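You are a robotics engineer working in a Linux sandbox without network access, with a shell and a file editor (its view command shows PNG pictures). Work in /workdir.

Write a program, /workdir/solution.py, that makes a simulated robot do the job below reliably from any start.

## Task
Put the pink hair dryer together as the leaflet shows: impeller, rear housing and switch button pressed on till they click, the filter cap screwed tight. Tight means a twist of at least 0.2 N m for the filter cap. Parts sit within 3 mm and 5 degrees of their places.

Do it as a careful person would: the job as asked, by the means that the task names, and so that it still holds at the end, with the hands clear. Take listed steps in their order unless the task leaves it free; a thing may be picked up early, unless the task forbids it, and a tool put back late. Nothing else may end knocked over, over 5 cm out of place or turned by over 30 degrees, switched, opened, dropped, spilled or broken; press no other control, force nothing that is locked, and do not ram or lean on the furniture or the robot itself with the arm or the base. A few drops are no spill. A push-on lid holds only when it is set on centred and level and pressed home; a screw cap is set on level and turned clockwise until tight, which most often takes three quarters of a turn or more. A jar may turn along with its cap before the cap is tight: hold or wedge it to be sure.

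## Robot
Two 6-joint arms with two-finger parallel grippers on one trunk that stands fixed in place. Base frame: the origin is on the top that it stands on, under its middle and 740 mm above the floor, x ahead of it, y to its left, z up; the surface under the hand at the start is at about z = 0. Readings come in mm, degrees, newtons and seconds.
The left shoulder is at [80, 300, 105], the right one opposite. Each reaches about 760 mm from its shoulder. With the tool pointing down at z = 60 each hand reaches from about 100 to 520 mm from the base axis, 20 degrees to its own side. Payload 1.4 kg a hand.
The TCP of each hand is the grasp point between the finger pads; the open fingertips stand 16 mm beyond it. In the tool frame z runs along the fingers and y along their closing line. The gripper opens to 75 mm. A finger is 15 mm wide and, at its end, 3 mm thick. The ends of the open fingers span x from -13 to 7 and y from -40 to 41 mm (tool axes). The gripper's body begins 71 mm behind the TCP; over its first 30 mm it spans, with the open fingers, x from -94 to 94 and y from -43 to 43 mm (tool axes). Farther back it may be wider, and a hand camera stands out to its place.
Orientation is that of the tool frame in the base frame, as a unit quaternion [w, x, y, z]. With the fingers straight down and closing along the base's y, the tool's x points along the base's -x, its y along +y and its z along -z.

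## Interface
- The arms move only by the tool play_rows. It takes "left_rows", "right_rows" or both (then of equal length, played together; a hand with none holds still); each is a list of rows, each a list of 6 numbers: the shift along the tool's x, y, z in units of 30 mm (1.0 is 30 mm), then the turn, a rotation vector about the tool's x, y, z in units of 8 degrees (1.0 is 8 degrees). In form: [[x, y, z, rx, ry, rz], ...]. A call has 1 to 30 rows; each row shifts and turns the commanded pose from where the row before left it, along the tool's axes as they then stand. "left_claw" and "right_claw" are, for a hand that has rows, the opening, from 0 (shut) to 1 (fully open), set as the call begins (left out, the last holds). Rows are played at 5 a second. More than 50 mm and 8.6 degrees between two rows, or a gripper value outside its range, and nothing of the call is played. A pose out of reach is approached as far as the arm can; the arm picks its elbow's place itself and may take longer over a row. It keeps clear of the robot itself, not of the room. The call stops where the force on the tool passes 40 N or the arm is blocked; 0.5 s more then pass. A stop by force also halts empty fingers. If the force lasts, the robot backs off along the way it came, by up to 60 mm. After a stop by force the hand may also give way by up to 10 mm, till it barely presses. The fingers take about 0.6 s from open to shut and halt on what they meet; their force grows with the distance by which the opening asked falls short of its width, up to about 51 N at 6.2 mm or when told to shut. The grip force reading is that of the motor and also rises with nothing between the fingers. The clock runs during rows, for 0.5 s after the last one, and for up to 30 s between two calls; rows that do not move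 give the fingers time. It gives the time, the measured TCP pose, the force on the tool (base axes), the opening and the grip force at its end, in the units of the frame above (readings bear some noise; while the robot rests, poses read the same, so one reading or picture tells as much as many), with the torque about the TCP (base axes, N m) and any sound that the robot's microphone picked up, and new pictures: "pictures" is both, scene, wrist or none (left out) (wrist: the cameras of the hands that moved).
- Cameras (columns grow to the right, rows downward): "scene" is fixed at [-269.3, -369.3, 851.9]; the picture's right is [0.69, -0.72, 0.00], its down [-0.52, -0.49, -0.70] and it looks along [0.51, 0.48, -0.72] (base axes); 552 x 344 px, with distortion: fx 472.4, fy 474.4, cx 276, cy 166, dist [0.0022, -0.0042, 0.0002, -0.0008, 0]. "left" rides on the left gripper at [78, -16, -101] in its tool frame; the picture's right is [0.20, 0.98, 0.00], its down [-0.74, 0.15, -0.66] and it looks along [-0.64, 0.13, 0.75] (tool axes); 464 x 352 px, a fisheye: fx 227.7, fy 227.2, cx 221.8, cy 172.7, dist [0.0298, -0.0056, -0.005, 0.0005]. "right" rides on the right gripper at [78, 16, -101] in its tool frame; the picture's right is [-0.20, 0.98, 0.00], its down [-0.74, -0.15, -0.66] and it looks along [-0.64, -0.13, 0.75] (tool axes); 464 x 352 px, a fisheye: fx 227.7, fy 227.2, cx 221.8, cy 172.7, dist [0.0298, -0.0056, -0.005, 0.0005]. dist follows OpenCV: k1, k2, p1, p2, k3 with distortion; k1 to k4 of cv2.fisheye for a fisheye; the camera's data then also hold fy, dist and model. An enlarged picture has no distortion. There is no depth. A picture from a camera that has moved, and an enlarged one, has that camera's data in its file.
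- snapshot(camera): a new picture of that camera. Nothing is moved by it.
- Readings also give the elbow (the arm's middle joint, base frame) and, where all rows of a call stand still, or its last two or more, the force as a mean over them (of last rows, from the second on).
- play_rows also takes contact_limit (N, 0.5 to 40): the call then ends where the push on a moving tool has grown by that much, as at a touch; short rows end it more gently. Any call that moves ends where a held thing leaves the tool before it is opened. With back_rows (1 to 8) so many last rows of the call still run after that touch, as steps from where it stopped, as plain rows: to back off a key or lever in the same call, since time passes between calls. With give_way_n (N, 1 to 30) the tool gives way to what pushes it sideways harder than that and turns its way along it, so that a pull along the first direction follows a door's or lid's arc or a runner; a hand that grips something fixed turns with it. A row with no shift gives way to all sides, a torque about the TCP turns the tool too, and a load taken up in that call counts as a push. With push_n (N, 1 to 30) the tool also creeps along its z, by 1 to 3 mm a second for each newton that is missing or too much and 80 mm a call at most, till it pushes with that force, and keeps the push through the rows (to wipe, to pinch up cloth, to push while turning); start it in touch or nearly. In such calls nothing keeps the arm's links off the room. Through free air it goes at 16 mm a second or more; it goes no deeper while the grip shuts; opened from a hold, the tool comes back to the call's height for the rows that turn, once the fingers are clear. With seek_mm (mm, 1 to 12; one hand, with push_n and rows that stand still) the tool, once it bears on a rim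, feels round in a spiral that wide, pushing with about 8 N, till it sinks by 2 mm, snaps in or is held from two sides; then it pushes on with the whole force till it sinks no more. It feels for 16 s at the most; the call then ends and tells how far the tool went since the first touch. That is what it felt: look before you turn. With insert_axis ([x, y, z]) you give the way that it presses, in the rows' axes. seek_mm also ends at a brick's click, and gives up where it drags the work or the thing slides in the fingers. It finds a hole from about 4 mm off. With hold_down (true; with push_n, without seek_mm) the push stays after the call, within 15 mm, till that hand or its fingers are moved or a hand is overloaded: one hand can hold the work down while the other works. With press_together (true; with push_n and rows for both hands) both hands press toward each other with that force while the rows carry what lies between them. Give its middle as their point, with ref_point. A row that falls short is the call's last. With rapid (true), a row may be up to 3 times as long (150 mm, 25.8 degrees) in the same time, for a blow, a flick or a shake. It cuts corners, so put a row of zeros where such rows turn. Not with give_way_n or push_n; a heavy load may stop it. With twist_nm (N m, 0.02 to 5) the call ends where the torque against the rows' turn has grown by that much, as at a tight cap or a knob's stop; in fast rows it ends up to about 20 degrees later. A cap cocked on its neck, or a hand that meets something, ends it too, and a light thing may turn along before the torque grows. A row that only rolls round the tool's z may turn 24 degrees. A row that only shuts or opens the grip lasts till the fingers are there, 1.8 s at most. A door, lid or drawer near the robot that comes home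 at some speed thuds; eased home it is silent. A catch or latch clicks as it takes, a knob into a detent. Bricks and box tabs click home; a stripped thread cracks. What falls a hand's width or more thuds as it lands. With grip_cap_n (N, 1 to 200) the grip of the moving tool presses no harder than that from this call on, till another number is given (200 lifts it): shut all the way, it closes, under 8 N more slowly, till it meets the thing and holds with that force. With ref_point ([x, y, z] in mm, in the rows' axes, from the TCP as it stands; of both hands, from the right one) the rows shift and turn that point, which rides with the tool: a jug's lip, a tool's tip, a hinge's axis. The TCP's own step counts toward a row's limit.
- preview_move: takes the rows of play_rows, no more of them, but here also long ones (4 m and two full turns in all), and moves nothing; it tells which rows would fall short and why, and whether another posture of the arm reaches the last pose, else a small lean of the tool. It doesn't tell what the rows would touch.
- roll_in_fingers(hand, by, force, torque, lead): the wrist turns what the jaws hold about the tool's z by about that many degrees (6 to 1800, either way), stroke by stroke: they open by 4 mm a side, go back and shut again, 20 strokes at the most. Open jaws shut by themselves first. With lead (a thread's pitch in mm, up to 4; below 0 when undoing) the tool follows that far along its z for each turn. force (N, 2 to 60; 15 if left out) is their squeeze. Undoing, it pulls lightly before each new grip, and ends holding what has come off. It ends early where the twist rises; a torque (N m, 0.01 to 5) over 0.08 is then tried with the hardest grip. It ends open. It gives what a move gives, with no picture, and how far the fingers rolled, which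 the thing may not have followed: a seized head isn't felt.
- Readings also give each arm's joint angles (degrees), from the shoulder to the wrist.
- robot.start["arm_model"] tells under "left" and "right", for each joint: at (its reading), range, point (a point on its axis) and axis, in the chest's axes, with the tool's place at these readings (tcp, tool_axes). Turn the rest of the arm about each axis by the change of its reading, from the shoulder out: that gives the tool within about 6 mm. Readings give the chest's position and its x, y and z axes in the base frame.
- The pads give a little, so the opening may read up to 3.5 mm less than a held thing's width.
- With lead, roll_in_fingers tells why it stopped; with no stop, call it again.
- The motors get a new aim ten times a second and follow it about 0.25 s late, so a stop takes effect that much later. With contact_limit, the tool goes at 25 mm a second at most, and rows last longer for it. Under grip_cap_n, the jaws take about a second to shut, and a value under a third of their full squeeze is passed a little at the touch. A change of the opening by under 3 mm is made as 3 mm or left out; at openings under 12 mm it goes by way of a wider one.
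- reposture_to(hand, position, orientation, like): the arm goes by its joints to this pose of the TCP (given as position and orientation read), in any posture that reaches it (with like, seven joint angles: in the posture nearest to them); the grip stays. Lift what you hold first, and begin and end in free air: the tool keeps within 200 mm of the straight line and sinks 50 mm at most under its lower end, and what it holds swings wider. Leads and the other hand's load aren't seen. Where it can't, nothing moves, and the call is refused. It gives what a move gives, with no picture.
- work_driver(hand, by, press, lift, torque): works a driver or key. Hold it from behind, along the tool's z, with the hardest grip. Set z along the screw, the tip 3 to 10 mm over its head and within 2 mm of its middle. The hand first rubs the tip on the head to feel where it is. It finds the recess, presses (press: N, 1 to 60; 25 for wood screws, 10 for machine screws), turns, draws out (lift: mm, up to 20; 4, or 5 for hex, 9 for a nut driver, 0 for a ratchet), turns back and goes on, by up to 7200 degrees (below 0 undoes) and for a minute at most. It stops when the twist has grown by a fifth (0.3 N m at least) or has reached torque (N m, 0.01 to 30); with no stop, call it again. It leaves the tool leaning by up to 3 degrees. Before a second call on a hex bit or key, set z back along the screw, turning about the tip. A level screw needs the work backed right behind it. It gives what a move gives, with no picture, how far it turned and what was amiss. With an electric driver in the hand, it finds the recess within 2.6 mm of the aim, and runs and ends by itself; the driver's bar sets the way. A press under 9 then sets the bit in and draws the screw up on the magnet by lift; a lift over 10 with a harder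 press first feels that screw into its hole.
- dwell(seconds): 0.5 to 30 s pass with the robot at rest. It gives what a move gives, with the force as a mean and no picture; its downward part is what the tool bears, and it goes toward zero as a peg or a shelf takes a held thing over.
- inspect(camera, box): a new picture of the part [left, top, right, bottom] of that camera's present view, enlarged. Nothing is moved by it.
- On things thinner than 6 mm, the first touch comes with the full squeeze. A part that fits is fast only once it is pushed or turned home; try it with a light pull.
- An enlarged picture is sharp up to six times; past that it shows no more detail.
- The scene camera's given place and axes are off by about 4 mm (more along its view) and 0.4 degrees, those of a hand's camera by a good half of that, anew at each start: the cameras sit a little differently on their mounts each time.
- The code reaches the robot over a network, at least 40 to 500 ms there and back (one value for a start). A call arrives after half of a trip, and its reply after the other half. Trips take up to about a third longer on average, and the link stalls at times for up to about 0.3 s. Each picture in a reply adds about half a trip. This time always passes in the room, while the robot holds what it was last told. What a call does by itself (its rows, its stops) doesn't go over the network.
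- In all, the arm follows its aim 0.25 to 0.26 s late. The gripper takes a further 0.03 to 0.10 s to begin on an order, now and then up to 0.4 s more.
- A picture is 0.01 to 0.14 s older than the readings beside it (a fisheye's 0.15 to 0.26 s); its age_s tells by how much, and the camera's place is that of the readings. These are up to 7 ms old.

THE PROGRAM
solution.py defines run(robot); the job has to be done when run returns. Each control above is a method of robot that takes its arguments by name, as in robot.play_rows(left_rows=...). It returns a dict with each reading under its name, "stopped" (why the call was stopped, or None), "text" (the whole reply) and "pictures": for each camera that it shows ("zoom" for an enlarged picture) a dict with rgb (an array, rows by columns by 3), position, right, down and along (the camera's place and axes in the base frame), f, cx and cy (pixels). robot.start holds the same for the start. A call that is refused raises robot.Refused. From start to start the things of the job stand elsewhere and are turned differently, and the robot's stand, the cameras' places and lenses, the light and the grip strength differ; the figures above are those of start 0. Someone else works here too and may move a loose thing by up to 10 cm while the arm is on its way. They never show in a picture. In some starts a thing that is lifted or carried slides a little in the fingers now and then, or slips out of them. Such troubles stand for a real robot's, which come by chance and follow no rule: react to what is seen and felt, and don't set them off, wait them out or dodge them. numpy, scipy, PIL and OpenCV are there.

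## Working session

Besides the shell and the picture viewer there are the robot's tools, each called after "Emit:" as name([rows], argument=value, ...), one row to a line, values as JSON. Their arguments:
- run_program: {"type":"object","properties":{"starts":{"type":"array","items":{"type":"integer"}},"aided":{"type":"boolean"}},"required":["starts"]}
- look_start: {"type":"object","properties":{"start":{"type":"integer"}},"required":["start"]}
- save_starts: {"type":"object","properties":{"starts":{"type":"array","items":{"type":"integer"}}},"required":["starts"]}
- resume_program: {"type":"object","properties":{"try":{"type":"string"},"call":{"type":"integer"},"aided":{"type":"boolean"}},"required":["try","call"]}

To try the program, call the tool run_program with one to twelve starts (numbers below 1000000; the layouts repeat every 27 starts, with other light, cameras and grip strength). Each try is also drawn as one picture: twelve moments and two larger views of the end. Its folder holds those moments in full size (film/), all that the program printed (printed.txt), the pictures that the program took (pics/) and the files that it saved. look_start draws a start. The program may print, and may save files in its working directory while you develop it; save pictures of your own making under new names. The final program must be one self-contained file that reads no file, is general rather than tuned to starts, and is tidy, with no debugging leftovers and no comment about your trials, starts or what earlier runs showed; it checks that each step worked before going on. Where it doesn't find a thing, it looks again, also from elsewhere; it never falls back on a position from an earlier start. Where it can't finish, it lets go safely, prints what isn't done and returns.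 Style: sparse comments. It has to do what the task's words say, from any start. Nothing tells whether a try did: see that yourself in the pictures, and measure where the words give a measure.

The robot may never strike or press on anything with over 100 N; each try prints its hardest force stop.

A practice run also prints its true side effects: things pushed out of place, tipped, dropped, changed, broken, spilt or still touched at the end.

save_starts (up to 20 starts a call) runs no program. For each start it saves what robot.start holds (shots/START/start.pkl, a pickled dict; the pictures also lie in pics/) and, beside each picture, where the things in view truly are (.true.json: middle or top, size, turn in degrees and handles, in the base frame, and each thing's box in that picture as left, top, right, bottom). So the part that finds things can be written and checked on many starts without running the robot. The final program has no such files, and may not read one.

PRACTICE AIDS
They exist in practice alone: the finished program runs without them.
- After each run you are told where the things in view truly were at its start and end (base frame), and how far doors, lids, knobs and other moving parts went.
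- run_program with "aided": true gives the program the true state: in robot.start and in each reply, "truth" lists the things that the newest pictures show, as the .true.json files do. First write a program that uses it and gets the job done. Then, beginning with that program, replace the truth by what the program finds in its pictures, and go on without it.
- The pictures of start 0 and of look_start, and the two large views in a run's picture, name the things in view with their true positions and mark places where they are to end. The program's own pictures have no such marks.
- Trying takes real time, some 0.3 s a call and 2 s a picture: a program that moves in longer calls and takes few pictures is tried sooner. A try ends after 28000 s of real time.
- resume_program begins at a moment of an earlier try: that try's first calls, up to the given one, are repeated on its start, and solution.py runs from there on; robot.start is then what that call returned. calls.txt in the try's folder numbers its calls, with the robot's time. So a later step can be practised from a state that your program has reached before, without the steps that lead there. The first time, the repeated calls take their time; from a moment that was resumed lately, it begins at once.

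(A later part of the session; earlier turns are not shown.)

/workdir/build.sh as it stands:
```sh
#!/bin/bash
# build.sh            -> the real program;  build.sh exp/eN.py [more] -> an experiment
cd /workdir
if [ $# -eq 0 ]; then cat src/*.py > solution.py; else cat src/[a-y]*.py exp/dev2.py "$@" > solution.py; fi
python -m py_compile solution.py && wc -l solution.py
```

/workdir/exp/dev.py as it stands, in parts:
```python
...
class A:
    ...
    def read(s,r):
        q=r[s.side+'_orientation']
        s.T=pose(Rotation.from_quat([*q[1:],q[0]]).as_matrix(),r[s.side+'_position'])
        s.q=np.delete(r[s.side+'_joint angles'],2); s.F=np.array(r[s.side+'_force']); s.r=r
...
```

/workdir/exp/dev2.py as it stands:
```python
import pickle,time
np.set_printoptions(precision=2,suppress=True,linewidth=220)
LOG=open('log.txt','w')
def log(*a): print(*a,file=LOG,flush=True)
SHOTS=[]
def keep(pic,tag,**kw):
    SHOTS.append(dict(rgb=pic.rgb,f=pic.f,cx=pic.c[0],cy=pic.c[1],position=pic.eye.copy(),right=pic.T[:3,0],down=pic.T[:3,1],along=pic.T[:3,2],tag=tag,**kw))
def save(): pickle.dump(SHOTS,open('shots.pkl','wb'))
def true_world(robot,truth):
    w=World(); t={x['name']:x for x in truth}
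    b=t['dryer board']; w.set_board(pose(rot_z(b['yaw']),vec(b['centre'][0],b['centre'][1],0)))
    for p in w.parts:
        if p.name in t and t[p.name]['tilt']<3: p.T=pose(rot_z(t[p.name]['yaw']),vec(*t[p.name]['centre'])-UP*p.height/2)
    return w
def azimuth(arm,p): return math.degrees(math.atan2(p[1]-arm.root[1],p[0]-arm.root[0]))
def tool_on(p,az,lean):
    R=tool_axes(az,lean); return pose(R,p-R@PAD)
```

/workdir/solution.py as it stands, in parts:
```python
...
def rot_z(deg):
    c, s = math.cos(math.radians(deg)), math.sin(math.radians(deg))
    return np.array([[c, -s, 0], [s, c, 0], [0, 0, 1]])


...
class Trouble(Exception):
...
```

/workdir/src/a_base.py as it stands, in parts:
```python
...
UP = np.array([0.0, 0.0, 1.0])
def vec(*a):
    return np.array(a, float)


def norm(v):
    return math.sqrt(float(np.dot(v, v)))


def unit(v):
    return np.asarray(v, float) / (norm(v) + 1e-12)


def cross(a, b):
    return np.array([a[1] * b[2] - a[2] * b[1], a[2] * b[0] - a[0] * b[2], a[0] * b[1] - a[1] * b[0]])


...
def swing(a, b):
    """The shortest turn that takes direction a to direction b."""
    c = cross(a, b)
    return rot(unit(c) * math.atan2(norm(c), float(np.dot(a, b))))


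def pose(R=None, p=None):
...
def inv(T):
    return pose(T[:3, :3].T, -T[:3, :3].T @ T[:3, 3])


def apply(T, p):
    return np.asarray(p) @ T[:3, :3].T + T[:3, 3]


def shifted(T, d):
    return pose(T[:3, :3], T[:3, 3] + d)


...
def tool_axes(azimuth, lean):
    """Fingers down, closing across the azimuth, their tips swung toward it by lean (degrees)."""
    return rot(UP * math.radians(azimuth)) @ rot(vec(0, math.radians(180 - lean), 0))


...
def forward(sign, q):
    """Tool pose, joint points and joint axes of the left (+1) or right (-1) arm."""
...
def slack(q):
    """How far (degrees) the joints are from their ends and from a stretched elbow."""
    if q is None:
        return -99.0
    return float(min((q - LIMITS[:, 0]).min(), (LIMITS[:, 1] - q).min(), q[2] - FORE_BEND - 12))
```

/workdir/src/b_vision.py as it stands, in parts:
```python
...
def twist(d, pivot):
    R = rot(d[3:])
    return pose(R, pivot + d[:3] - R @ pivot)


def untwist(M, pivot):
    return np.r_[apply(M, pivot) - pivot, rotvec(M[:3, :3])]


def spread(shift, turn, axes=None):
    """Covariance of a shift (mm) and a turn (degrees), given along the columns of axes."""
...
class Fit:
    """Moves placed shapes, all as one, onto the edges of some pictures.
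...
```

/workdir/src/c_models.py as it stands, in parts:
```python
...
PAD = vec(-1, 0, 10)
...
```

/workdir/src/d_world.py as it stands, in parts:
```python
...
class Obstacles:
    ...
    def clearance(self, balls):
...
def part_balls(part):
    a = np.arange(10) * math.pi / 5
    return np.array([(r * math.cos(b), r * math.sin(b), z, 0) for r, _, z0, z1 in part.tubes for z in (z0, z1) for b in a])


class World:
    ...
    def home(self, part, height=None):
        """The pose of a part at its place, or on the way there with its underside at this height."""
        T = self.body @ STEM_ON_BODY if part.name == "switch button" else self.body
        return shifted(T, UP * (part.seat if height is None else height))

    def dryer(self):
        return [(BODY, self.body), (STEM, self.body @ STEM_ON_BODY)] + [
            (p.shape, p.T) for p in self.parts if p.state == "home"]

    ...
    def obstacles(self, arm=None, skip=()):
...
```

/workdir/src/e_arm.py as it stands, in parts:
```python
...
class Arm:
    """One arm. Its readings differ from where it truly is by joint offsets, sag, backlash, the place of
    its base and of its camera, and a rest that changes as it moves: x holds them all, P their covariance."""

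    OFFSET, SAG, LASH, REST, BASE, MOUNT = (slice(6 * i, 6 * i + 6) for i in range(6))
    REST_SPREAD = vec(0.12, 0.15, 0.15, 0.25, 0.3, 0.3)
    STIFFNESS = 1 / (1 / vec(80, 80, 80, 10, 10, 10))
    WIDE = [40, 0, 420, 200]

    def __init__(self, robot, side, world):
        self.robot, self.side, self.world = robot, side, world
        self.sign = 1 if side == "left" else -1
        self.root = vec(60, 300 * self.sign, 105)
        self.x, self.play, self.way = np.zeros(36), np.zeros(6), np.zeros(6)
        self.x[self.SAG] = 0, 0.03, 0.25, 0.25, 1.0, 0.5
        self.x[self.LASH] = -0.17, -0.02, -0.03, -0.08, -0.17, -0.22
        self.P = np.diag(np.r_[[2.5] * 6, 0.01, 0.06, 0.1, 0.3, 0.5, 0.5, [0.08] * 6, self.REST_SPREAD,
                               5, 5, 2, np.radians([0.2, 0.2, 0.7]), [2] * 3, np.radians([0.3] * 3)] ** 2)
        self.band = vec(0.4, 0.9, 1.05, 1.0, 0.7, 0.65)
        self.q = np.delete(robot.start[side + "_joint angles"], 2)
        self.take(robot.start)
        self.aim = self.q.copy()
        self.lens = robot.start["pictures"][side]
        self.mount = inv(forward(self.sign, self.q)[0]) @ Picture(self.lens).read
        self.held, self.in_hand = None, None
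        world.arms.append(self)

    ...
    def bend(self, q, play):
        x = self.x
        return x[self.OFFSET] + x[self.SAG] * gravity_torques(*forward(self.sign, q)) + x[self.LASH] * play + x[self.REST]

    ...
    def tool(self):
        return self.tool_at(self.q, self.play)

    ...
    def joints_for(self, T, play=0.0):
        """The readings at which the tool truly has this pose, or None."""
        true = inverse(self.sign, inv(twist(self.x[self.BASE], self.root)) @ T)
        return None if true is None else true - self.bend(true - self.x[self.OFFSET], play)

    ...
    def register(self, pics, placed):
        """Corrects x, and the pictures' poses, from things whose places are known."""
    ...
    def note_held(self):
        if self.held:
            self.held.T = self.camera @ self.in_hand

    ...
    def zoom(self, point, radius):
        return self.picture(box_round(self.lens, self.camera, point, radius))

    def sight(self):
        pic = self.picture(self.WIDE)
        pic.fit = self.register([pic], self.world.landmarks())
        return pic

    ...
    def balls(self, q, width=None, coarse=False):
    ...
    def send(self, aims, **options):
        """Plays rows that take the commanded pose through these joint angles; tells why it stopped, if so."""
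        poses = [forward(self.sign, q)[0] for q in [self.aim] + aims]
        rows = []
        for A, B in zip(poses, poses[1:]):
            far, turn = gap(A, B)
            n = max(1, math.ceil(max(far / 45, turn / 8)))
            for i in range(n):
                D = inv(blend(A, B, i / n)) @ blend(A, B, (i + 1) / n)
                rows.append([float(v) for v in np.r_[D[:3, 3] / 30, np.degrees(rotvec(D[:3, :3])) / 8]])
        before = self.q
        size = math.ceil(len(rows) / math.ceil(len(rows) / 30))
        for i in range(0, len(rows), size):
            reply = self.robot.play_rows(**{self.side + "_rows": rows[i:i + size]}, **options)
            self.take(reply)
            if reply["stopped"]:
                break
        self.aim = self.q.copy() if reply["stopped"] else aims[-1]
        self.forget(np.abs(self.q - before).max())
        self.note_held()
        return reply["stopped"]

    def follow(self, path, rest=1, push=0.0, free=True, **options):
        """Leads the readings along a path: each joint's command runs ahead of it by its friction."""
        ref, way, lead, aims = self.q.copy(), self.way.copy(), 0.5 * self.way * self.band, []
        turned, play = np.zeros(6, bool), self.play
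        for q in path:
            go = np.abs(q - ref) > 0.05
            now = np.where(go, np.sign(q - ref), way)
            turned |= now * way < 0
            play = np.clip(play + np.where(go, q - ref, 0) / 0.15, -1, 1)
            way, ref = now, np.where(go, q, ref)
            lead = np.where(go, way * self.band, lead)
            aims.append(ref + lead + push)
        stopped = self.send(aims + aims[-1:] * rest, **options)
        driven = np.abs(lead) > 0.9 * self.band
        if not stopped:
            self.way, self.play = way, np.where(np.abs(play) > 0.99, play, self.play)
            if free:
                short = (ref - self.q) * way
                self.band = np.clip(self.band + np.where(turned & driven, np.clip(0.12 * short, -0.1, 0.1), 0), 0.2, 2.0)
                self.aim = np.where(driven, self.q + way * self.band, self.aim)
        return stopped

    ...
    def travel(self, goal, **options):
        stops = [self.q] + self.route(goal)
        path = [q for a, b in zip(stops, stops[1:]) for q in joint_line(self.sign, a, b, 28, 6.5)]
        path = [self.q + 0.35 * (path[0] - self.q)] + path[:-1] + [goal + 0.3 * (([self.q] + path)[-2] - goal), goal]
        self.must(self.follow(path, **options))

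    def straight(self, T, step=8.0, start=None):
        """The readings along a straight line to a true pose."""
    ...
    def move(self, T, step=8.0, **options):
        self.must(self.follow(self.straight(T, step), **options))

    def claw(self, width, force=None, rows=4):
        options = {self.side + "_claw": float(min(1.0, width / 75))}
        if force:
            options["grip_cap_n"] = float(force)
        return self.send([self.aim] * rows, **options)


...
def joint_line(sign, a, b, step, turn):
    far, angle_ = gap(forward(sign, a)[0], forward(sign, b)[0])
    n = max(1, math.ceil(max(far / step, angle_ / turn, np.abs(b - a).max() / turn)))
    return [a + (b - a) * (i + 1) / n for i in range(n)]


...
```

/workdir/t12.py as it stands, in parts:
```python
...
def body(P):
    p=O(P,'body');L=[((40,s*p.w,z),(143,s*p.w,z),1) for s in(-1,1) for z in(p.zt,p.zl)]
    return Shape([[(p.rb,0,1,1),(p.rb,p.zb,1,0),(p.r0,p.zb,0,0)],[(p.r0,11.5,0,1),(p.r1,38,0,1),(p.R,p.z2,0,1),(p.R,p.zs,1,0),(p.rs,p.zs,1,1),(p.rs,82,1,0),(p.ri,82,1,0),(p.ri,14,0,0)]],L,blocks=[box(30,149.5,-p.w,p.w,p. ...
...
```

```bash
cd /workdir && cut -c1-170 runs/007_start12/log.txt; cut -c1-170 runs/007_start2/log.txt | sed -n '1,11p;17,80p'
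```

```text
tucked fit (np.float64(0.84), 151) moved [ 3.65 -3.59  2.4  -1.19  0.01  0.12] band [0.4  0.9  1.05 1.   0.7  0.65]
err [-0.53  0.77 -0.62  0.42 -0.82 -0.44]
0 25 fit (np.float64(0.78), 184) moved [-1.22 -0.11  5.45 -0.53 -0.05  0.  ] band [0.4  0.81 0.98 0.95 0.6  0.7 ]
err [ 0.21  0.46 -0.17  0.09 -0.2  -0.47]
-40 30 fit (np.float64(0.76), 197) moved [ 2.35 -0.72  0.39 -0.09 -0.04 -0.03] band [0.4  0.86 1.   0.96 0.62 0.7 ]
err [ 0.21 -0.17  0.36 -0.62  0.59  0.57]
40 30 fit (np.float64(0.77), 191) moved [-0.38  1.84  0.73  0.16 -0.35  0.23] band [0.42 0.86 1.   0.96 0.69 0.77]
err [-0.31 -0.2  -0.4   0.5  -0.46 -0.16]
0 40 fit (np.float64(0.75), 215) moved [ 0.82  0.08  0.22  0.03 -0.07 -0.06] band [0.46 0.86 1.   0.96 0.75 0.79]
err [ 0.11  0.2  -0.03 -0.25  0.17  0.07]
0 25 fit (np.float64(0.79), 185) moved [-0.37 -0.49 -0.03  0.    0.12 -0.08] band [0.46 0.84 0.99 0.99 0.75 0.79]
width 75 75.0
width 40 40.0
width 20 20.1
width 75 74.8
hover fit (np.float64(0.77), 185) moved [ 0.66  0.36 -0.35 -0.02 -0.08  0.19] band [0.46 0.88 1.03 1.03 0.72 0.76]
small read [ 0.81 -0.41 -0.11] seen [ 0.34 -0.65 -0.08] [ 0.24 -0.09 -0.17] 0.74
small read [-1.22  0.8   0.21] seen [-0.86  0.28  0.16] [ 0.08  0.15 -0.29] 0.72
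small read [-0.8  -0.26 -0.14] seen [-0.55 -1.04  0.3 ] [-0.4  -0.21  0.56] 0.74
small read [-0.24 -0.58  1.33] seen [-0.46  0.54  1.44] [ 0.57  0.03 -0.01] 0.74
small read [ 1.04  0.38 -0.9 ] seen [ 1.74 -0.05 -0.85] [-0.2   0.06 -0.26] 0.74
small read [ 0.34 -0.26  0.1 ] seen [ 0.26 -0.44 -0.53] [-0.16  0.02 -0.16] 0.75
small read [-0.68  0.    0.07] seen [-0.68  0.02  0.36] [0.07 0.01 0.11] 0.74
small read [-0.43 -1.26  0.3 ] seen [-0.64 -0.94  0.79] [ 0.15 -0.13  0.09] 0.74
settle 0.8 [-0.02 -0.16  0.24  0.03 -0.29  0.25] read [-1.49  0.05 -0.53] seen [-1.11  0.23 -0.86] [ 0.24  0.25 -0.1 ] 0.74
settle 0.8 [ 0.04  0.43 -0.19 -0.03  0.12  0.04] read [ 0.9   0.6  -1.32] seen [ 0.19  1.12 -1.1 ] [-0.19  0.11  0.12] 0.74
settle 0.8 [ 0.34  0.05 -0.41  0.14  0.29  0.37] read [-0.01  1.69  1.77] seen [0.58 0.92 1.6 ] [ 0.   -0.21 -0.41] 0.73
settle 0.8 [-0.23  0.03  0.29 -0.05 -0.34 -0.27] read [-0.45 -1.   -1.72] seen [-0.7  -0.83 -1.87] [-0.04  0.37  0.3 ] 0.74
settle 0.8 [ 0.1  -0.24 -0.13  0.07  0.16  0.21] read [-0.17  0.22  1.9 ] seen [0.12 0.08 2.06] [ 0.15 -0.32 -0.21] 0.74
settle 0.8 [ 0.07  0.19 -0.21  0.21  0.17 -0.09] read [ 0.08 -0.1  -0.18] seen [-0.   -0.24 -0.29] [-0.29  0.13  0.07] 0.74
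settle 0.8 [-0.44  0.18  0.08 -0.19 -0.58 -0.45] read [ 1.1  -0.63 -1.27] seen [ 1.05 -0.48 -1.21] [0.23 0.24 0.28] 0.74
settle 1.5 [ 0.23 -0.08  0.17 -0.03  0.58  0.2 ] read [-0.45 -0.53 -0.5 ] seen [0.16 0.01 0.09] [-0.28 -0.38 -0.13] 0.74
settle 1.5 [-0.15 -0.01 -0.21  0.   -0.5  -0.21] read [0.24 0.71 1.08] seen [-0.13  0.42  0.63] [0.31 0.17 0.18] 0.74
settle 1.5 [ 0.12 -0.07  0.17  0.05  0.2   0.45] read [-1.05 -0.18 -0.61] seen [-0.86 -0.37 -0.62] [-0.12  0.12 -0.41] 0.74
settle 1.5 [-0.15  0.15 -0.08 -0.21 -0.07 -0.44] read [ 1.55 -0.13 -0.23] seen [ 1.51 -0.4  -0.31] [-0.   -0.13  0.26] 0.74
settle 1.5 [ 0.03  0.11 -0.18 -0.    0.04  0.38] read [0.33 0.78 0.29] seen [0.18 0.89 0.08] [ 0.1   0.1  -0.29] 0.74
settle 1.5 [ 0.3   0.01 -0.01  0.17  0.25  0.07] read [-1.2   0.48 -0.2 ] seen [-0.55  0.61  0.22] [-0.19 -0.11  0.07] 0.73
settle 1.5 [-0.14  0.16 -0.11  0.02 -0.07 -0.41] read [ 0.8  -0.51 -0.32] seen [ 0.   -0.78 -0.76] [-0.15  0.15  0.31] 0.74
settle 0.5 [-0.08 -0.41  0.59 -0.51 -0.03  0.24] read [-0.32 -0.47 -0.46] seen [ 0.19 -0.3   0.07] [ 0.32 -0.29 -0.28] 0.74
settle 0.5 [ 0.01  0.3  -0.57  0.48 -0.06 -0.14] read [0.17 0.36 0.89] seen [0.03 0.15 0.69] [-0.19  0.25  0.14] 0.74
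settle 0.5 [-0.05  0.21 -0.12  0.1  -0.06  0.03] read [ 0.17  0.06 -0.65] seen [ 0.02  0.08 -0.53] [-0.06  0.22 -0.03] 0.74
settle 0.5 [ 0.3  -0.14  0.24 -0.2   0.09  0.25] read [-1.18  1.25 -0.35] seen [-0.99  1.5  -0.08] [ 0.13 -0.16  0.12] 0.73
settle 0.5 [ 0.01 -0.   -0.41  0.27 -0.06 -0.2 ] read [0.28 0.33 1.91] seen [0.31 0.35 1.99] [ 0.08 -0.11  0.18] 0.75
settle 0.5 [ 0.18 -0.3   0.54 -0.29  0.28  0.44] read [-1.3  -0.23 -1.14] seen [-1.44 -0.46 -1.42] [-0.14 -0.02 -0.3 ] 0.74
settle 0.5 [-0.33  0.16 -0.36  0.12 -0.37 -0.37] read [ 1.42 -0.37  0.89] seen [ 1.57 -0.14  1.  ] [0.21 0.01 0.15] 0.75
[[ 0.64 -0.14 -1.09  1.66  1.16 -0.86]
 [ 0.    0.02  0.22  0.16  0.96  0.5 ]
 [-0.2  -0.06 -0.01 -0.01 -0.07 -0.07]
 [-0.    0.01 -0.03 -0.01 -0.02 -0.11]
 [ 7.39 -0.43 -0.03  0.   -0.    0.  ]
 [-1.81  0.32  1.21  0.    0.   -0.  ]] [[0.75 0.59 0.86 0.51 0.3  0.43]
 [0.01 0.04 0.09 0.24 0.48 0.5 ]
 [0.03 0.03 0.03 0.04 0.04 0.05]
 [0.07 0.09 0.09 0.12 0.15 0.17]
 [2.13 2.08 1.59 0.   0.   0.01]
 [1.14 1.04 1.49 0.   0.   0.01]]
tucked fit (np.float64(0.7), 136) moved [-5.37 -2.45 19.05  0.72 -5.02 -1.89] band [0.4  0.9  1.05 1.   0.7  0.65]
err [-0.23  1.26 -0.76  0.4  -0.35 -0.04]
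0 25 fit (np.float64(0.71), 195) moved [-3.4  -0.22 -4.33 -0.39  0.61  0.39] band [0.4  0.8  0.96 0.95 0.7  0.65]
err [ 0.15  0.56 -0.17 -0.22  0.44  0.07]
-40 30 fit (np.float64(0.66), 206) moved [-1.5  -1.24 -0.35  0.11 -0.05  0.04] band [0.42 0.87 0.98 0.93 0.75 0.66]
err [-0.03 -0.13  0.04  0.32 -0.54 -0.36]
40 30 fit (np.float64(0.72), 219) moved [ 0.13 -0.29  0.5  -0.22  0.05  0.14] band [0.42 0.87 0.98 0.88 0.82 0.71]
err [-0.05 -0.41  0.28 -0.37  0.25  0.31]
0 40 fit (np.float64(0.7), 239) moved [-0.08  0.38  2.12  0.    0.04 -0.13] band [0.42 0.87 0.95 0.84 0.85 0.74]
err [ 0.3  -0.23  0.14 -0.26 -0.15 -0.33]
0 25 fit (np.float64(0.71), 209) moved [-0.31 -0.39 -0.21 -0.13  0.07 -0.13] band [0.38 0.9  0.96 0.87 0.85 0.74]
small read [-0.22 -0.66 -0.84] seen [ 0.14 -0.87 -1.01] [ 0.36  0.09 -0.23] 0.67
small read [ 0.84 -0.    0.8 ] seen [ 0.92 -0.63  0.74] [ 0.03 -0.15  0.28] 0.67
small read [-0.44  1.42 -1.27] seen [-0.57  1.75 -1.31] [0.1 0.3 0.1] 0.67
small read [0.68 0.95 2.38] seen [0.64 0.2  2.95] [-0.19 -0.45 -0.1 ] 0.67
small read [-0.52 -1.66  1.53] seen [-0.39 -1.23  1.16] [ 0.05 -0.15 -0.11] 0.67
small read [-0.51  0.42  1.2 ] seen [-0.94  0.27  1.25] [-0.11 -0.09 -0.38] 0.67
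small read [0.14 0.41 1.05] seen [0.48 0.21 1.04] [-0.09 -0.17 -0.05] 0.67
small read [ 0.05 -0.69  0.26] seen [-0.08 -0.66  0.41] [-0.   -0.07  0.1 ] 0.67
settle 0.8 [ 0.05  0.51  0.    0.14  0.07 -0.07] read [-0.28  0.05 -3.42] seen [-0.37 -0.03 -3.53] [ 0.4   0.61 -0.14] 0.67
settle 0.8 [-0.   -0.11  0.29 -0.21  0.09  0.3 ] read [-0.33  0.23 -0.74] seen [-0.31  0.14 -0.75] [-0.07  0.03  0.34] 0.68
settle 0.8 [-0.21 -0.39  0.34 -0.05 -0.24 -0.13] read [-1.02  1.28  0.7 ] seen [-1.07  1.34  0.56] [-0.16 -0.01  0.  ] 0.67
settle 0.8 [ 0.11  0.26 -0.29  0.11  0.06  0.01] read [ 0.53 -0.76 -0.26] seen [ 0.66 -0.55 -0.05] [ 0.1   0.02 -0.02] 0.67
settle 0.8 [ 0.09  0.52 -0.66  0.19  0.   -0.12] read [ 1.73 -1.19  0.01] seen [ 1.75 -1.44 -0.15] [ 0.05  0.05 -0.23] 0.67
settle 0.8 [-0.06 -0.4   0.48 -0.39 -0.05  0.16] read [-0.47  0.36  0.32] seen [-0.38  0.3   0.39] [-0.18 -0.25  0.16] 0.67
settle 0.8 [-0.1   0.19  0.02  0.12 -0.02 -0.13] read [-0.21  0.85 -1.47] seen [-0.36  0.94 -1.57] [0.12 0.36 0.02] 0.67
settle 1.5 [-0.06 -0.17 -0.02 -0.01 -0.09 -0.25] read [0.04 0.32 1.16] seen [0.   0.19 1.28] [-0.03 -0.19 -0.23] 0.68
settle 1.5 [ 0.05  0.11 -0.13  0.17  0.08  0.09] read [-0.23 -0.13 -0.2 ] seen [-0.21  0.01 -0.14] [0.07 0.13 0.08] 0.68
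settle 1.5 [-0.08 -0.07  0.13 -0.22 -0.07 -0.01] read [ 0.4   0.2  -0.11] seen [ 0.35  0.02 -0.2 ] [-0.09 -0.12  0.03] 0.68
settle 1.5 [ 0.15 -0.21  0.1  -0.04  0.19  0.44] read [-0.64 -0.6   0.84] seen [-0.44 -0.54  0.9 ] [-0.06 -0.17  0.32] 0.68
settle 1.5 [-0.1   0.24 -0.28  0.23 -0.15 -0.35] read [ 0.4   0.41 -0.32] seen [ 0.16  0.45 -0.44] [ 0.09  0.23 -0.28] 0.67
settle 1.5 [ 0.12 -0.27  0.48 -0.39  0.25  0.36] read [-0.54 -0.16 -0.49] seen [-0.39 -0.24 -0.26] [-0.03 -0.22  0.32] 0.67
settle 1.5 [-0.1   0.45 -0.48  0.65 -0.19 -0.31] read [-0.41  0.52 -0.95] seen [-0.41  0.57 -1.04] [ 0.15  0.62 -0.23] 0.68
settle 0.5 [-0.19 -0.26  0.07 -0.23 -0.13 -0.15] read [0.77 0.84 1.51] seen [0.72 0.76 1.42] [-0.17 -0.35 -0.01] 0.67
settle 0.5 [ 0.24 -0.18  0.13 -0.23  0.1   0.22] read [-0.26 -1.48  0.64] seen [-0.16 -1.37  0.84] [-0.06 -0.3  -0.  ] 0.67
settle 0.5 [-0.11 -0.03 -0.01 -0.14  0.09  0.07] read [0.82 0.72 0.32] seen [0.82 0.57 0.32] [-0.05 -0.16  0.21] 0.67
settle 0.5 [ 0.24 -0.14  0.36 -0.11  0.22  0.03] read [-1.36 -0.57 -1.  ] seen [-1.5  -0.41 -1.31] [ 0.25  0.11 -0.12] 0.67
settle 0.5 [-0.31  0.12  0.25 -0.02 -0.32 -0.05] read [-0.34  1.39 -2.11] seen [-0.22  1.52 -2.13] [-0.09  0.39  0.16] 0.68
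settle 0.5 [ 0.05 -0.02  0.11  0.06  0.    0.01] read [-0.82 -0.04 -0.59] seen [-0.98 -0.36 -0.49] [-0.01  0.15 -0.08] 0.67
settle 0.5 [ 0.09  0.07 -0.37  0.3   0.29 -0.03] read [0.26 0.21 1.26] seen [0.17 0.1  1.28] [ 0.24 -0.07  0.01] 0.68
[[ 0.5  -1.27 -0.98 -2.27 -1.02 -0.87]
 [ 0.    0.04  0.21  0.07  1.03  0.5 ]
 [-0.15 -0.04 -0.04 -0.07 -0.14 -0.12]
 [ 0.04  0.01 -0.01  0.02  0.02  0.15]
 [-7.19  3.33 -0.22  0.    0.   -0.  ]
 [-1.03 -0.8   1.4  -0.    0.    0.  ]] [[0.75 0.63 0.87 0.49 0.29 0.44]
 [0.01 0.04 0.09 0.24 0.48 0.5 ]
 [0.02 0.03 0.03 0.06 0.04 0.05]
 [0.07 0.09 0.1  0.13 0.16 0.19]
 [2.13 2.51 1.56 0.   0.   0.01]
 [1.11 1.04 1.44 0.   0.   0.  ]]
```

```bash
cd /workdir && python - <<'E'
import re
s=open('src/e_arm.py').read()
s=s.replace("""    STIFFNESS = 1 / (1 / vec(80, 80, 80, 10, 10, 10))
""","""    STIFFNESS = vec(80, 80, 80, 10, 10, 10) / 1.17
""")
s=s.replace("""        self.aim = self.q.copy()
        self.lens""","""        self.aim, self.doubt = self.q.copy(), np.full(6, 0.3)
        self.lens""")
s=s.replace("""        self.aim = self.q.copy() if reply["stopped"] else aims[-1]
""","""        self.aim = aims[-1]
        if reply["stopped"]:
            self.aim, self.doubt = self.q.copy(), np.full(6, 1.0)
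""")
s=s.replace("""                short = (ref - self.q) * way
                self.band = np.clip(self.band + np.where(turned & driven, np.clip(0.12 * short, -0.1, 0.1), 0), 0.2, 2.0)
                self.aim = np.where(driven, self.q + way * self.band, self.aim)
""","""                short = np.where(driven, ref - self.q, 0)
                self.doubt += 0.001 + 0.0004 * np.abs(self.q - start).max()
                gain = np.where(driven, self.doubt / (self.doubt + 0.06), 0)
                self.aim = self.aim - gain * short
                self.band = np.clip(self.band + np.clip(0.12 * (1 - gain) * short * way, -0.06, 0.06), 0.2, 2.0)
                self.doubt *= 1 - gain
""")
s=s.replace("""        turned, play = np.zeros(6, bool), self.play
""","""        start, play = self.q, self.play
""").replace("""            turned |= now * way < 0
""","")
s=s.replace("""    def claw(self""","""    def lead_for(self, force, point, torque=np.zeros(3)):
        \"\"\"How far the joints' commands must run ahead to push with a force (N) at a point, and a torque (N m).\"\"\"
        _, points, axes = forward(self.sign, self.q + self.bend(self.q, self.play))
        points = apply(twist(self.x[self.BASE], self.root), points)
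        return np.degrees((np.cross(axes, point - points) @ force / 1000 + axes @ torque) / self.STIFFNESS)

    def claw(self""")
open('src/e_arm.py','w').write(s)
E
cat > exp/e6.py <<'E'
def grasp_on(part,T,az,lean):
    R=tool_axes(az,lean); return T@pose(R,UP*part.grip-R@PAD)
def extras(r): return {k:v for k,v in r.items() if not k.startswith(('left','right','chest')) and k not in('text','truth','pictures','time_s') and v}
def run(robot):
    try: Job(robot).main()
    finally: save()
class Job:
  def __init__(s,robot):
    s.robot=robot; s.w=w=true_world(robot,robot.start['truth'])
    arms=[Arm(robot,x,w) for x in('left','right')]
    arms.sort(key=lambda a:norm(a.root-w.body[:3,3])); s.a,s.o=arms
  def film(s,tag,z=110,r=70,p=None):
    p=s.w.body[:3,3]+UP*z if p is None else p
    pic=s.o.zoom(p,r); keep(pic,'H '+tag)
  def tr(s,part):
    r=s.robot.snapshot(camera=s.a.side)
    for t in r['truth']:
        if t['name']==part.name: return 'TRUE',np.array(t['centre'])-UP*part.height/2-s.w.home(part,0)[:3,3],t['tilt']
  def fit_loose(s,a,part):
    pic=a.zoom(part.middle,math.hypot(part.radius,part.height/2)+14); pic.blockers=[b for b in pic.blockers if b[0] is not part.shape]
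    f=Fit([pic],[(part.shape,part.T)],part.T[:3,3],spread([4,4,0.8],[0.5,0.5,3]))
    part.T=f.M@part.T; log(' loose',round(f.score,2),untwist(f.M,part.T[:3,3])*[1,1,1,57,57,57]); keep(pic,'loose '+part.name,part=part.name,T=part.T.copy())
  def fit_held(s,a,pic,prior):
    part=a.held; b=pic.blockers; pic.blockers=[x for x in b if x[0] is not part.shape]
    piv=apply(part.T,UP*part.grip)
    f=Fit([pic],[(part.shape,part.T)],piv,prior); pic.blockers=b
    a.in_hand=inv(a.camera)@f.M@part.T; a.note_held()
    return round(f.score,2),int(f.count),untwist(f.M,piv)*[1,1,1,57,57,57]
  def pick(s,part,lean0=25):
    a,w=s.a,s.w; op=min(75,part.width+26); best=None
    things=w.obstacles(a)
    for lean in(lean0,lean0+5,lean0+10,lean0+15,lean0+20):
        for d in(0,-20,20,-40,40):
            az=azimuth(a,part.middle)+d; G=grasp_on(part,pose(None,part.T[:3,3]),az,lean); q=a.joints_for(G); qh=a.joints_for(shifted(G,60*UP))
            if slack(q)>4 and slack(qh)>4 and things.clearance(a.balls(q,op))>0.5 and things.clearance(a.balls(qh,op))>8: best=az,lean;break
        if best: break
    log('PICK',part.name,best); az,lean=best
    G=lambda:grasp_on(part,pose(None,part.T[:3,3]),az,lean)
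    a.travel(a.joints_for(shifted(G(),60*UP)),**{a.side+'_claw':op/75}); a.sight(); s.fit_loose(a,part)
    a.move(shifted(G(),(part.height-part.grip+16)*UP)); s.fit_loose(a,part)
    a.move(G(),step=5)
    for k in range(3):
        e=a.tool[:3,3]-G()[:3,3]
        if norm(e)<1.2: break
        a.move(G())
    log(' at grasp',e)
    a.claw(0,part.squeeze,rows=9); log(' closed',a.width,a.reply[a.side+'_finger_force'],a.force)
    a.held=part; part.state='held'; a.in_hand=inv(a.camera)@part.T
    a.move(shifted(a.tool,30*UP),step=6)
    pic=a.zoom(part.middle,math.hypot(part.radius,part.height/2)+10)
    log(' held',s.fit_held(a,pic,spread(2,2.5)),'w',a.width,'in tool',apply(inv(a.tool),apply(part.T,UP*part.grip)),(inv(a.tool)@part.T)[:3,2]); keep(pic,'held '+part.name,part=part.name,T=part.T.copy())
  def look(s,tag,prior=spread(0.7,1.0)):
    a,w=s.a,s.w; part=a.held or s.part
    m=w.home(part,part.mouth)[:3,3]
    c=(m+part.middle)/2 if part.radius<20 else (m+part.middle)/2-UP*5
    pic=a.zoom(c,max(part.radius+22,norm(m-part.middle)/2+part.height/2+12))
    f=a.register([pic],w.dryer()); h=s.fit_held(a,pic,prior) if a.held else None
    log('  ',tag,'reg',f and round(f.score,2),'held',h,'->',*s.err(),'F',a.force); keep(pic,tag,part=part.name,T=part.T.copy())
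  def err(s):
    part=s.a.held or s.part
    return part.T[:3,3]-s.w.home(part,0)[:3,3],np.degrees(part.T[:2,2])
  def target(s,z):
    a=s.a; part=a.held
    R=swing(part.T[:3,2],UP)@part.T[:3,:3]
    return pose(R,s.w.home(part,z)[:3,3])@inv(part.T)@a.tool
  def insert(s,part,depth,press):
    a,w=s.a,s.w; s.part=part
    top=max([82]+[p.seat+p.height for p in w.parts if p.state=='home']) if part.name!='switch button' else 68
    T=s.target(top+22); az=math.degrees(math.atan2(-T[1,0],-T[0,0])); c=w.home(part)[:3,3]; things=w.obstacles(a)
    for d in(0,-20,20,-40,40,-60,60):
        T2=twist(np.r_[0,0,0,0,0,math.radians(azimuth(a,c)+d-az)],c)@T; q=a.joints_for(T2)
        if slack(q)>3 and things.clearance(a.balls(a.joints_for(shifted(T2,-(top+22-part.mouth-2)*UP)))[:-len(part_balls(part))])>2: break
    log('INSERT',part.name,d,slack(q))
    a.travel(q); a.sight(); s.look('hover',spread(1.5,2))
    if top>part.mouth+5:
        a.move(s.target(top+3),step=5); s.look('top')
    a.move(s.target(part.mouth+3),step=5); s.look('near')
    for k in range(6):
        e,t=s.err()
        if norm(e[:2])<0.6 and norm(t)<0.8: break
        a.move(s.target(part.mouth+3))
    s.look('aligned %d'%k); s.film('aligned',part.mouth,p=w.home(part,part.mouth)[:3,3],r=55)
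    for trial in range(4):
        a.follow(a.straight(s.target(max(depth,part.mouth-8)),step=2),free=False,rest=2); log('  down',*s.err(),a.force,extras(a.reply)); s.look('down')
        if s.err()[0][2]<max(depth,part.mouth-8)+2.5 or s.err()[0][2]<part.mouth-2: break
        s.film('blocked',p=w.home(part,part.mouth)[:3,3],r=55)
        a.move(s.target(part.mouth+2.5),step=3); s.look('back')
    if depth<part.mouth-8:
        a.follow(a.straight(s.target(depth),step=3),free=False,rest=2); log('  deep',*s.err(),a.force,extras(a.reply)); s.look('deep')
    log('  ',s.tr(part))
    if press:
        q0=a.q.copy(); aim=a.aim.copy(); pt=part.T[:3,3].copy()
        lead=a.lead_for(-UP,pt)
        for F in(5,10,15,20,25,30):
            st=a.send([aim+lead*f for f in np.linspace(F-5,F,4)[1:]]+[aim+lead*F]*2); log('  press',F,a.force,a.q-q0,a.width,extras(a.reply),s.tr(part))
            if st or 'click' in a.reply['text']: break
        s.film('pressed',p=w.home(part,part.mouth)[:3,3],r=55)
        if not st: a.send([aim+lead*f for f in np.linspace(F,0,6)[1:]]+[aim])
    a.held=None; part.state='loose'
    a.claw(min(75,part.width+(12 if part.name=='heater core' else 20)),rows=6); log('  open',extras(a.reply),s.tr(part))
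    a.move(shifted(a.tool,45*UP),step=6); log('  left',extras(a.reply),s.tr(part)); part.T=w.home(part); part.state='home'
    keep(a.zoom(w.home(part,part.mouth)[:3,3],55),'done '+part.name); s.film('done',p=w.home(part,part.mouth)[:3,3],r=55)
  def main(s):
    a,o,w=s.a,s.o,s.w
    for b in(a,o):
        b.follow(joint_line(b.sign,b.q,vec(b.q[0],-30,85,65,90,0),28,6.5)); b.sight()
    c=w.body[:3,3]; az=azimuth(o,c); d=unit(np.r_[(c-o.root)[:2],0])
    o.travel(o.joints_for(tool_on(c-d*200+UP*190,az,35))); o.sight()
    for name,depth,press in PLAN:
        part=w.part(name); s.pick(part); s.insert(part,depth,press)
PLAN=[('mica liner',41,0),('heater core',24,0),('dryer motor',72,0),('dryer impeller',112,1),('rear housing',74,1),('lint filter',141,0),('switch button',61,1)]
E
./build.sh exp/e6.py
```

```text
1085 solution.py
```

Emit:
run_program(starts=[12], aided=true)

```text
start 12: the program crashed; ended at 75 s after 42 calls; force stops 0; side effects: hd body is still touched; picture: runs/008_start12/film.png
truly, at the start (base frame, mm): mica liner middle [356.0, 66.0, 44.0], turned -142.0 degrees; heater core middle [147.0, -27.0, 43.0], turned 57.0 degrees; dryer motor middle [170.0, 40.0, 37.0], turned 142.0 degrees; lint filter middle [590.0, -173.0, 22.0], turned -29.0 degrees; dryer impeller middle [259.0, 11.0, 25.0], turned -165.0 degrees; rear housing middle [501.0, -84.0, 52.0], turned -39.0 degrees; filter cap middle [494.0, -233.0, 24.0], turned 63.0 degrees; switch button middle [236.0, -61.0, 22.0], turned -71.0 degrees; dryer body middle [388.0, -140.0, 55.0], turned -39.0 degrees; dryer board middle [384.0, -118.0, 30.0], turned -39.0 degrees; dryer leaflet middle [551.0, 88.0, 133.0], turned -39.0 degrees
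truly, at the end (base frame, mm): mica liner middle [307.0, 104.0, 44.0], turned -142.0 degrees; heater core middle [147.0, -27.0, 43.0], turned 57.0 degrees; dryer motor middle [170.0, 40.0, 37.0], turned 142.0 degrees; lint filter middle [590.0, -173.0, 22.0], turned -29.0 degrees; dryer impeller middle [259.0, 11.0, 25.0], turned -165.0 degrees; rear housing middle [501.0, -84.0, 52.0], turned -39.0 degrees; filter cap middle [494.0, -233.0, 24.0], turned 63.0 degrees; switch button middle [236.0, -61.0, 22.0], turned -71.0 degrees; dryer body middle [383.0, -144.0, 95.0], turned -38.0 degrees; dryer board middle [384.0, -118.0, 30.0], turned -39.0 degrees; dryer leaflet middle [551.0, 88.0, 133.0], turned -39.0 degrees
Traceback (most recent call last):
  File "solution.py", line 979, in run
    try: Job(robot).main()
         ~~~~~~~~~~~~~~~^^
  File "solution.py", line 1084, in main
    part=w.part(name); s.pick(part); s.insert(part,depth,press)
                       ~~~~~~^^^^^^
  File "solution.py", line 1013, in pick
    a.travel(a.joints_for(shifted(G(),60*UP)),**{a.side+'_claw':op/75}); a.sight(); s.fit_loose(a,part)
    ~~~~~~~~^^^^^^^^^^^^^^^^^^^^^^^^^^^^^^^^^^^^^^^^^^^^^^^^^^^^^^^^^^^
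  File "solution.py", line 893, in travel
    stops = [self.q] + self.route(goal)
                       ~~~~~~~~~~^^^^^^
  File "solution.py", line 836, in route
    raise Trouble("no free way for the %s arm" % self.side)
<run_path>.Trouble: no free way for the right arm
```

```bash
cd /workdir && cut -c1-220 runs/008_start12/log.txt; cat runs/008_start12/calls.txt | cut -c1-100 | head -45
```

```text
PICK mica liner (71.03603651666845, 30)
 loose 0.76 [-1.1  -1.22  1.1   1.2  -1.05  0.03]
 loose 0.16 [-6.39 -4.73 -0.21  0.01  0.11  0.09]
 at grasp [ 3.7   3.99 10.4 ]
 closed 0.0 11.9 [ 0.19 -0.43  1.02]
 held (np.float64(0.24), 132, array([-0.52,  1.24,  0.73, -0.83, -0.81,  0.02])) w 0.0 in tool [-18.    -1.94  -0.53] [-0.44  0.04 -0.9 ]
INSERT mica liner 0 30.158258631132476
   hover reg 0.71 held (np.float64(0.13), 93, array([-1.15,  1.48, -0.29, -0.09, -0.65,  0.02])) -> [  0.97   2.77 102.66] [1.53 1.75] F [1.7 1.9 1.5]
   near reg 0.7 held (np.float64(0.36), 117, array([ 0.24,  1.07,  0.84,  0.87, -0.4 , -0.  ])) -> [-0.94 -0.6  82.36] [0.23 0.02] F [2.7 2.  2. ]
   aligned 5 reg 0.69 held (np.float64(0.36), 114, array([-0.67,  0.14, -0.72,  0.09, -0.07, -0.  ])) -> [-1.83 -1.1  83.54] [0.31 0.15] F [ 1.8 -0.6 -2.4]
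  down [ 0.35  0.33 75.41] [-0.09 -0.09] [1.83 0.53 1.52] {}
   down reg 0.71 held (np.float64(0.15), 87, array([-0.29,  0.  ,  0.1 , -0.62,  0.23, -0.  ])) -> [ 0.21 -0.05 76.08] [0.11 0.48] F [1.83 0.53 1.52]
  deep [-0.48  0.57 38.08] [0.39 0.36] [0.01 0.78 1.49] {}
   deep reg 0.64 held (np.float64(0.15), 51, array([-0.3 ,  0.41,  0.41,  0.03,  0.32, -0.  ])) -> [-1.35  0.58 38.73] [0.87 0.31] F [0.01 0.78 1.49]
   ('TRUE', array([-36.47, 208.48,   0.  ]), 0)
  open {} ('TRUE', array([-36.47, 208.48,   0.  ]), 0)
  left {} ('TRUE', array([-36.47, 208.48,   0.  ]), 0)
PICK heater core (52.323891301346535, 25)
1 3.0 s play_rows
2 3.4 s inspect
3 6.3 s play_rows
4 6.8 s inspect
5 10.8 s play_rows
6 11.3 s inspect
7 16.4 s play_rows
8 16.8 s inspect
9 17.6 s inspect
10 20.3 s play_rows
11 20.7 s inspect
12 23.0 s play_rows
13 24.6 s play_rows
14 26.2 s play_rows
15 27.8 s play_rows
16 33.9 s play_rows
17 36.1 s play_rows
18 36.5 s inspect
19 40.0 s play_rows
20 40.5 s inspect
21 41.2 s inspect
22 43.5 s play_rows
23 44.0 s inspect
24 45.8 s play_rows
25 47.1 s play_rows
26 48.5 s play_rows
27 50.0 s play_rows
28 51.3 s play_rows
29 52.7 s play_rows
30 53.1 s inspect
31 54.0 s inspect
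32 56.6 s play_rows
33 57.0 s inspect
34 61.1 s play_rows
35 61.6 s inspect
36 62.4 s snapshot
37 69.6 s play_rows
38 70.0 s snapshot
39 73.2 s play_rows
40 73.7 s snapshot
41 74.4 s inspect
42 75.0 s inspect
```

View /workdir/runs/008_start12/film.png

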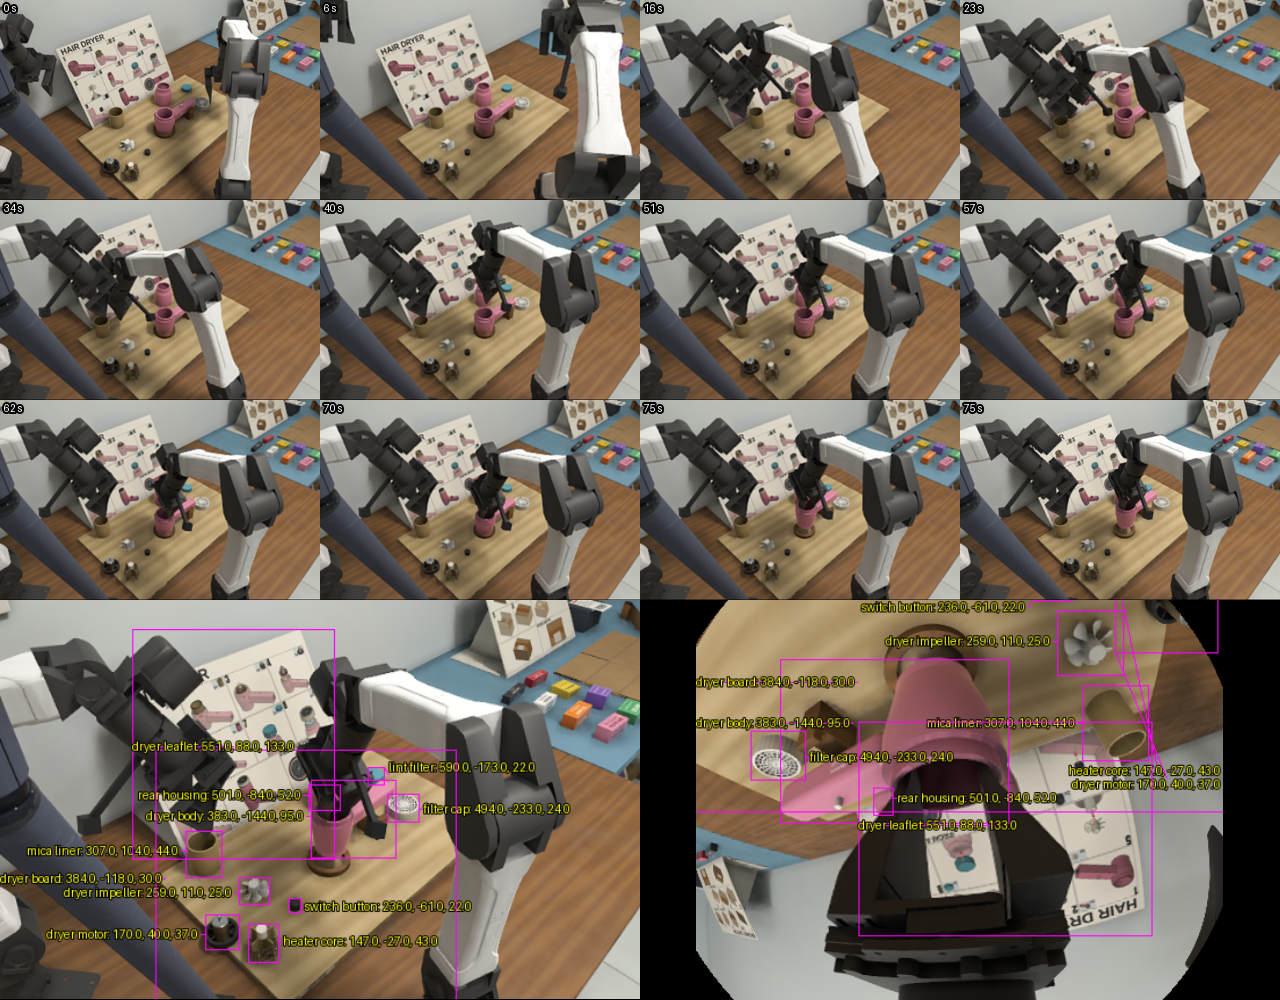

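```bash
cd /workdir
python - <<'E'
s=open('exp/e6.py').read()
s=s.replace("""keep(pic,'loose '+part.name,part=part.name,T=part.T.copy())
""","""keep(pic,'loose '+part.name,part=part.name,T=part.T.copy())
    if f.score<0.4:
        t=[t for t in s.robot.snapshot(camera=a.side)['truth']+s.robot.snapshot(camera='scene')['truth'] if t['name']==part.name][0]
        part.T=pose(rot_z(t['yaw']),vec(*t['centre'])-UP*part.height/2); a.move(shifted(a.tool,40*UP)); raise Trouble('moved')
""")
s=s.replace("""    log('INSERT',part.name,d,slack(q))
    a.travel(q); a.sight();""","""    log('INSERT',part.name,d,slack(q))
    a.travel(q); s.o.travel(s.watch); s.o.sight(); a.sight();""")
s=s.replace("""s.film('done',p=w.home(part,part.mouth)[:3,3],r=55)
""","""s.film('done',p=w.home(part,part.mouth)[:3,3],r=55); s.o.travel(s.rest)
""")
s=s.replace("""    o.travel(o.joints_for(tool_on(c-d*200+UP*190,az,35))); o.sight()
""","""    s.rest=o.q.copy(); s.watch=o.joints_for(tool_on(c-d*200+UP*170,az,35))
""")
s=s.replace("""part=w.part(name); s.pick(part); s.insert(part,depth,press)""","""part=w.part(name)
        for k in range(3):
            try: s.pick(part); break
            except Trouble as e: log('TROUBLE',e)
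        s.insert(part,depth,press)""")
s=s.replace("""    a.held=part; part.state='held'""","""    assert a.width>5
    a.held=part; part.state='held'""")
s=s.replace("round(f.score,2)","round(float(f.score),2)")
open('exp/e6.py','w').write(s)
E
./build.sh exp/e6.py
```

```text
1093 solution.py
```

Emit:
run_program(starts=[12], aided=true)

```text
start 12: the program ran to its end; ended at 503 s after 320 calls; force stops 0; side effects: none; picture: runs/009_start12/film.png
truly, at the start (base frame, mm): mica liner middle [356.0, 66.0, 44.0], turned -142.0 degrees; heater core middle [147.0, -27.0, 43.0], turned 57.0 degrees; dryer motor middle [170.0, 40.0, 37.0], turned 142.0 degrees; lint filter middle [590.0, -173.0, 22.0], turned -29.0 degrees; dryer impeller middle [259.0, 11.0, 25.0], turned -165.0 degrees; rear housing middle [501.0, -84.0, 52.0], turned -39.0 degrees; filter cap middle [494.0, -233.0, 24.0], turned 63.0 degrees; switch button middle [236.0, -61.0, 22.0], turned -71.0 degrees; dryer body middle [388.0, -140.0, 55.0], turned -39.0 degrees; dryer board middle [384.0, -118.0, 30.0], turned -39.0 degrees; dryer leaflet middle [551.0, 88.0, 133.0], turned -39.0 degrees
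truly, at the end (base frame, mm): mica liner middle [342.0, -105.0, 56.0], turned -150.0 degrees; lint filter middle [343.0, -105.0, 159.0], turned -13.0 degrees; dryer impeller middle [342.0, -104.0, 133.0], turned 173.0 degrees; rear housing middle [343.0, -105.0, 124.0], turned -30.0 degrees; filter cap middle [494.0, -233.0, 24.0], turned 63.0 degrees; switch button middle [409.0, -157.0, 82.0], turned -81.0 degrees; dryer body middle [388.0, -140.0, 55.0], turned -38.0 degrees; dryer board middle [384.0, -118.0, 30.0], turned -39.0 degrees; dryer leaflet middle [551.0, 88.0, 133.0], turned -39.0 degrees
```

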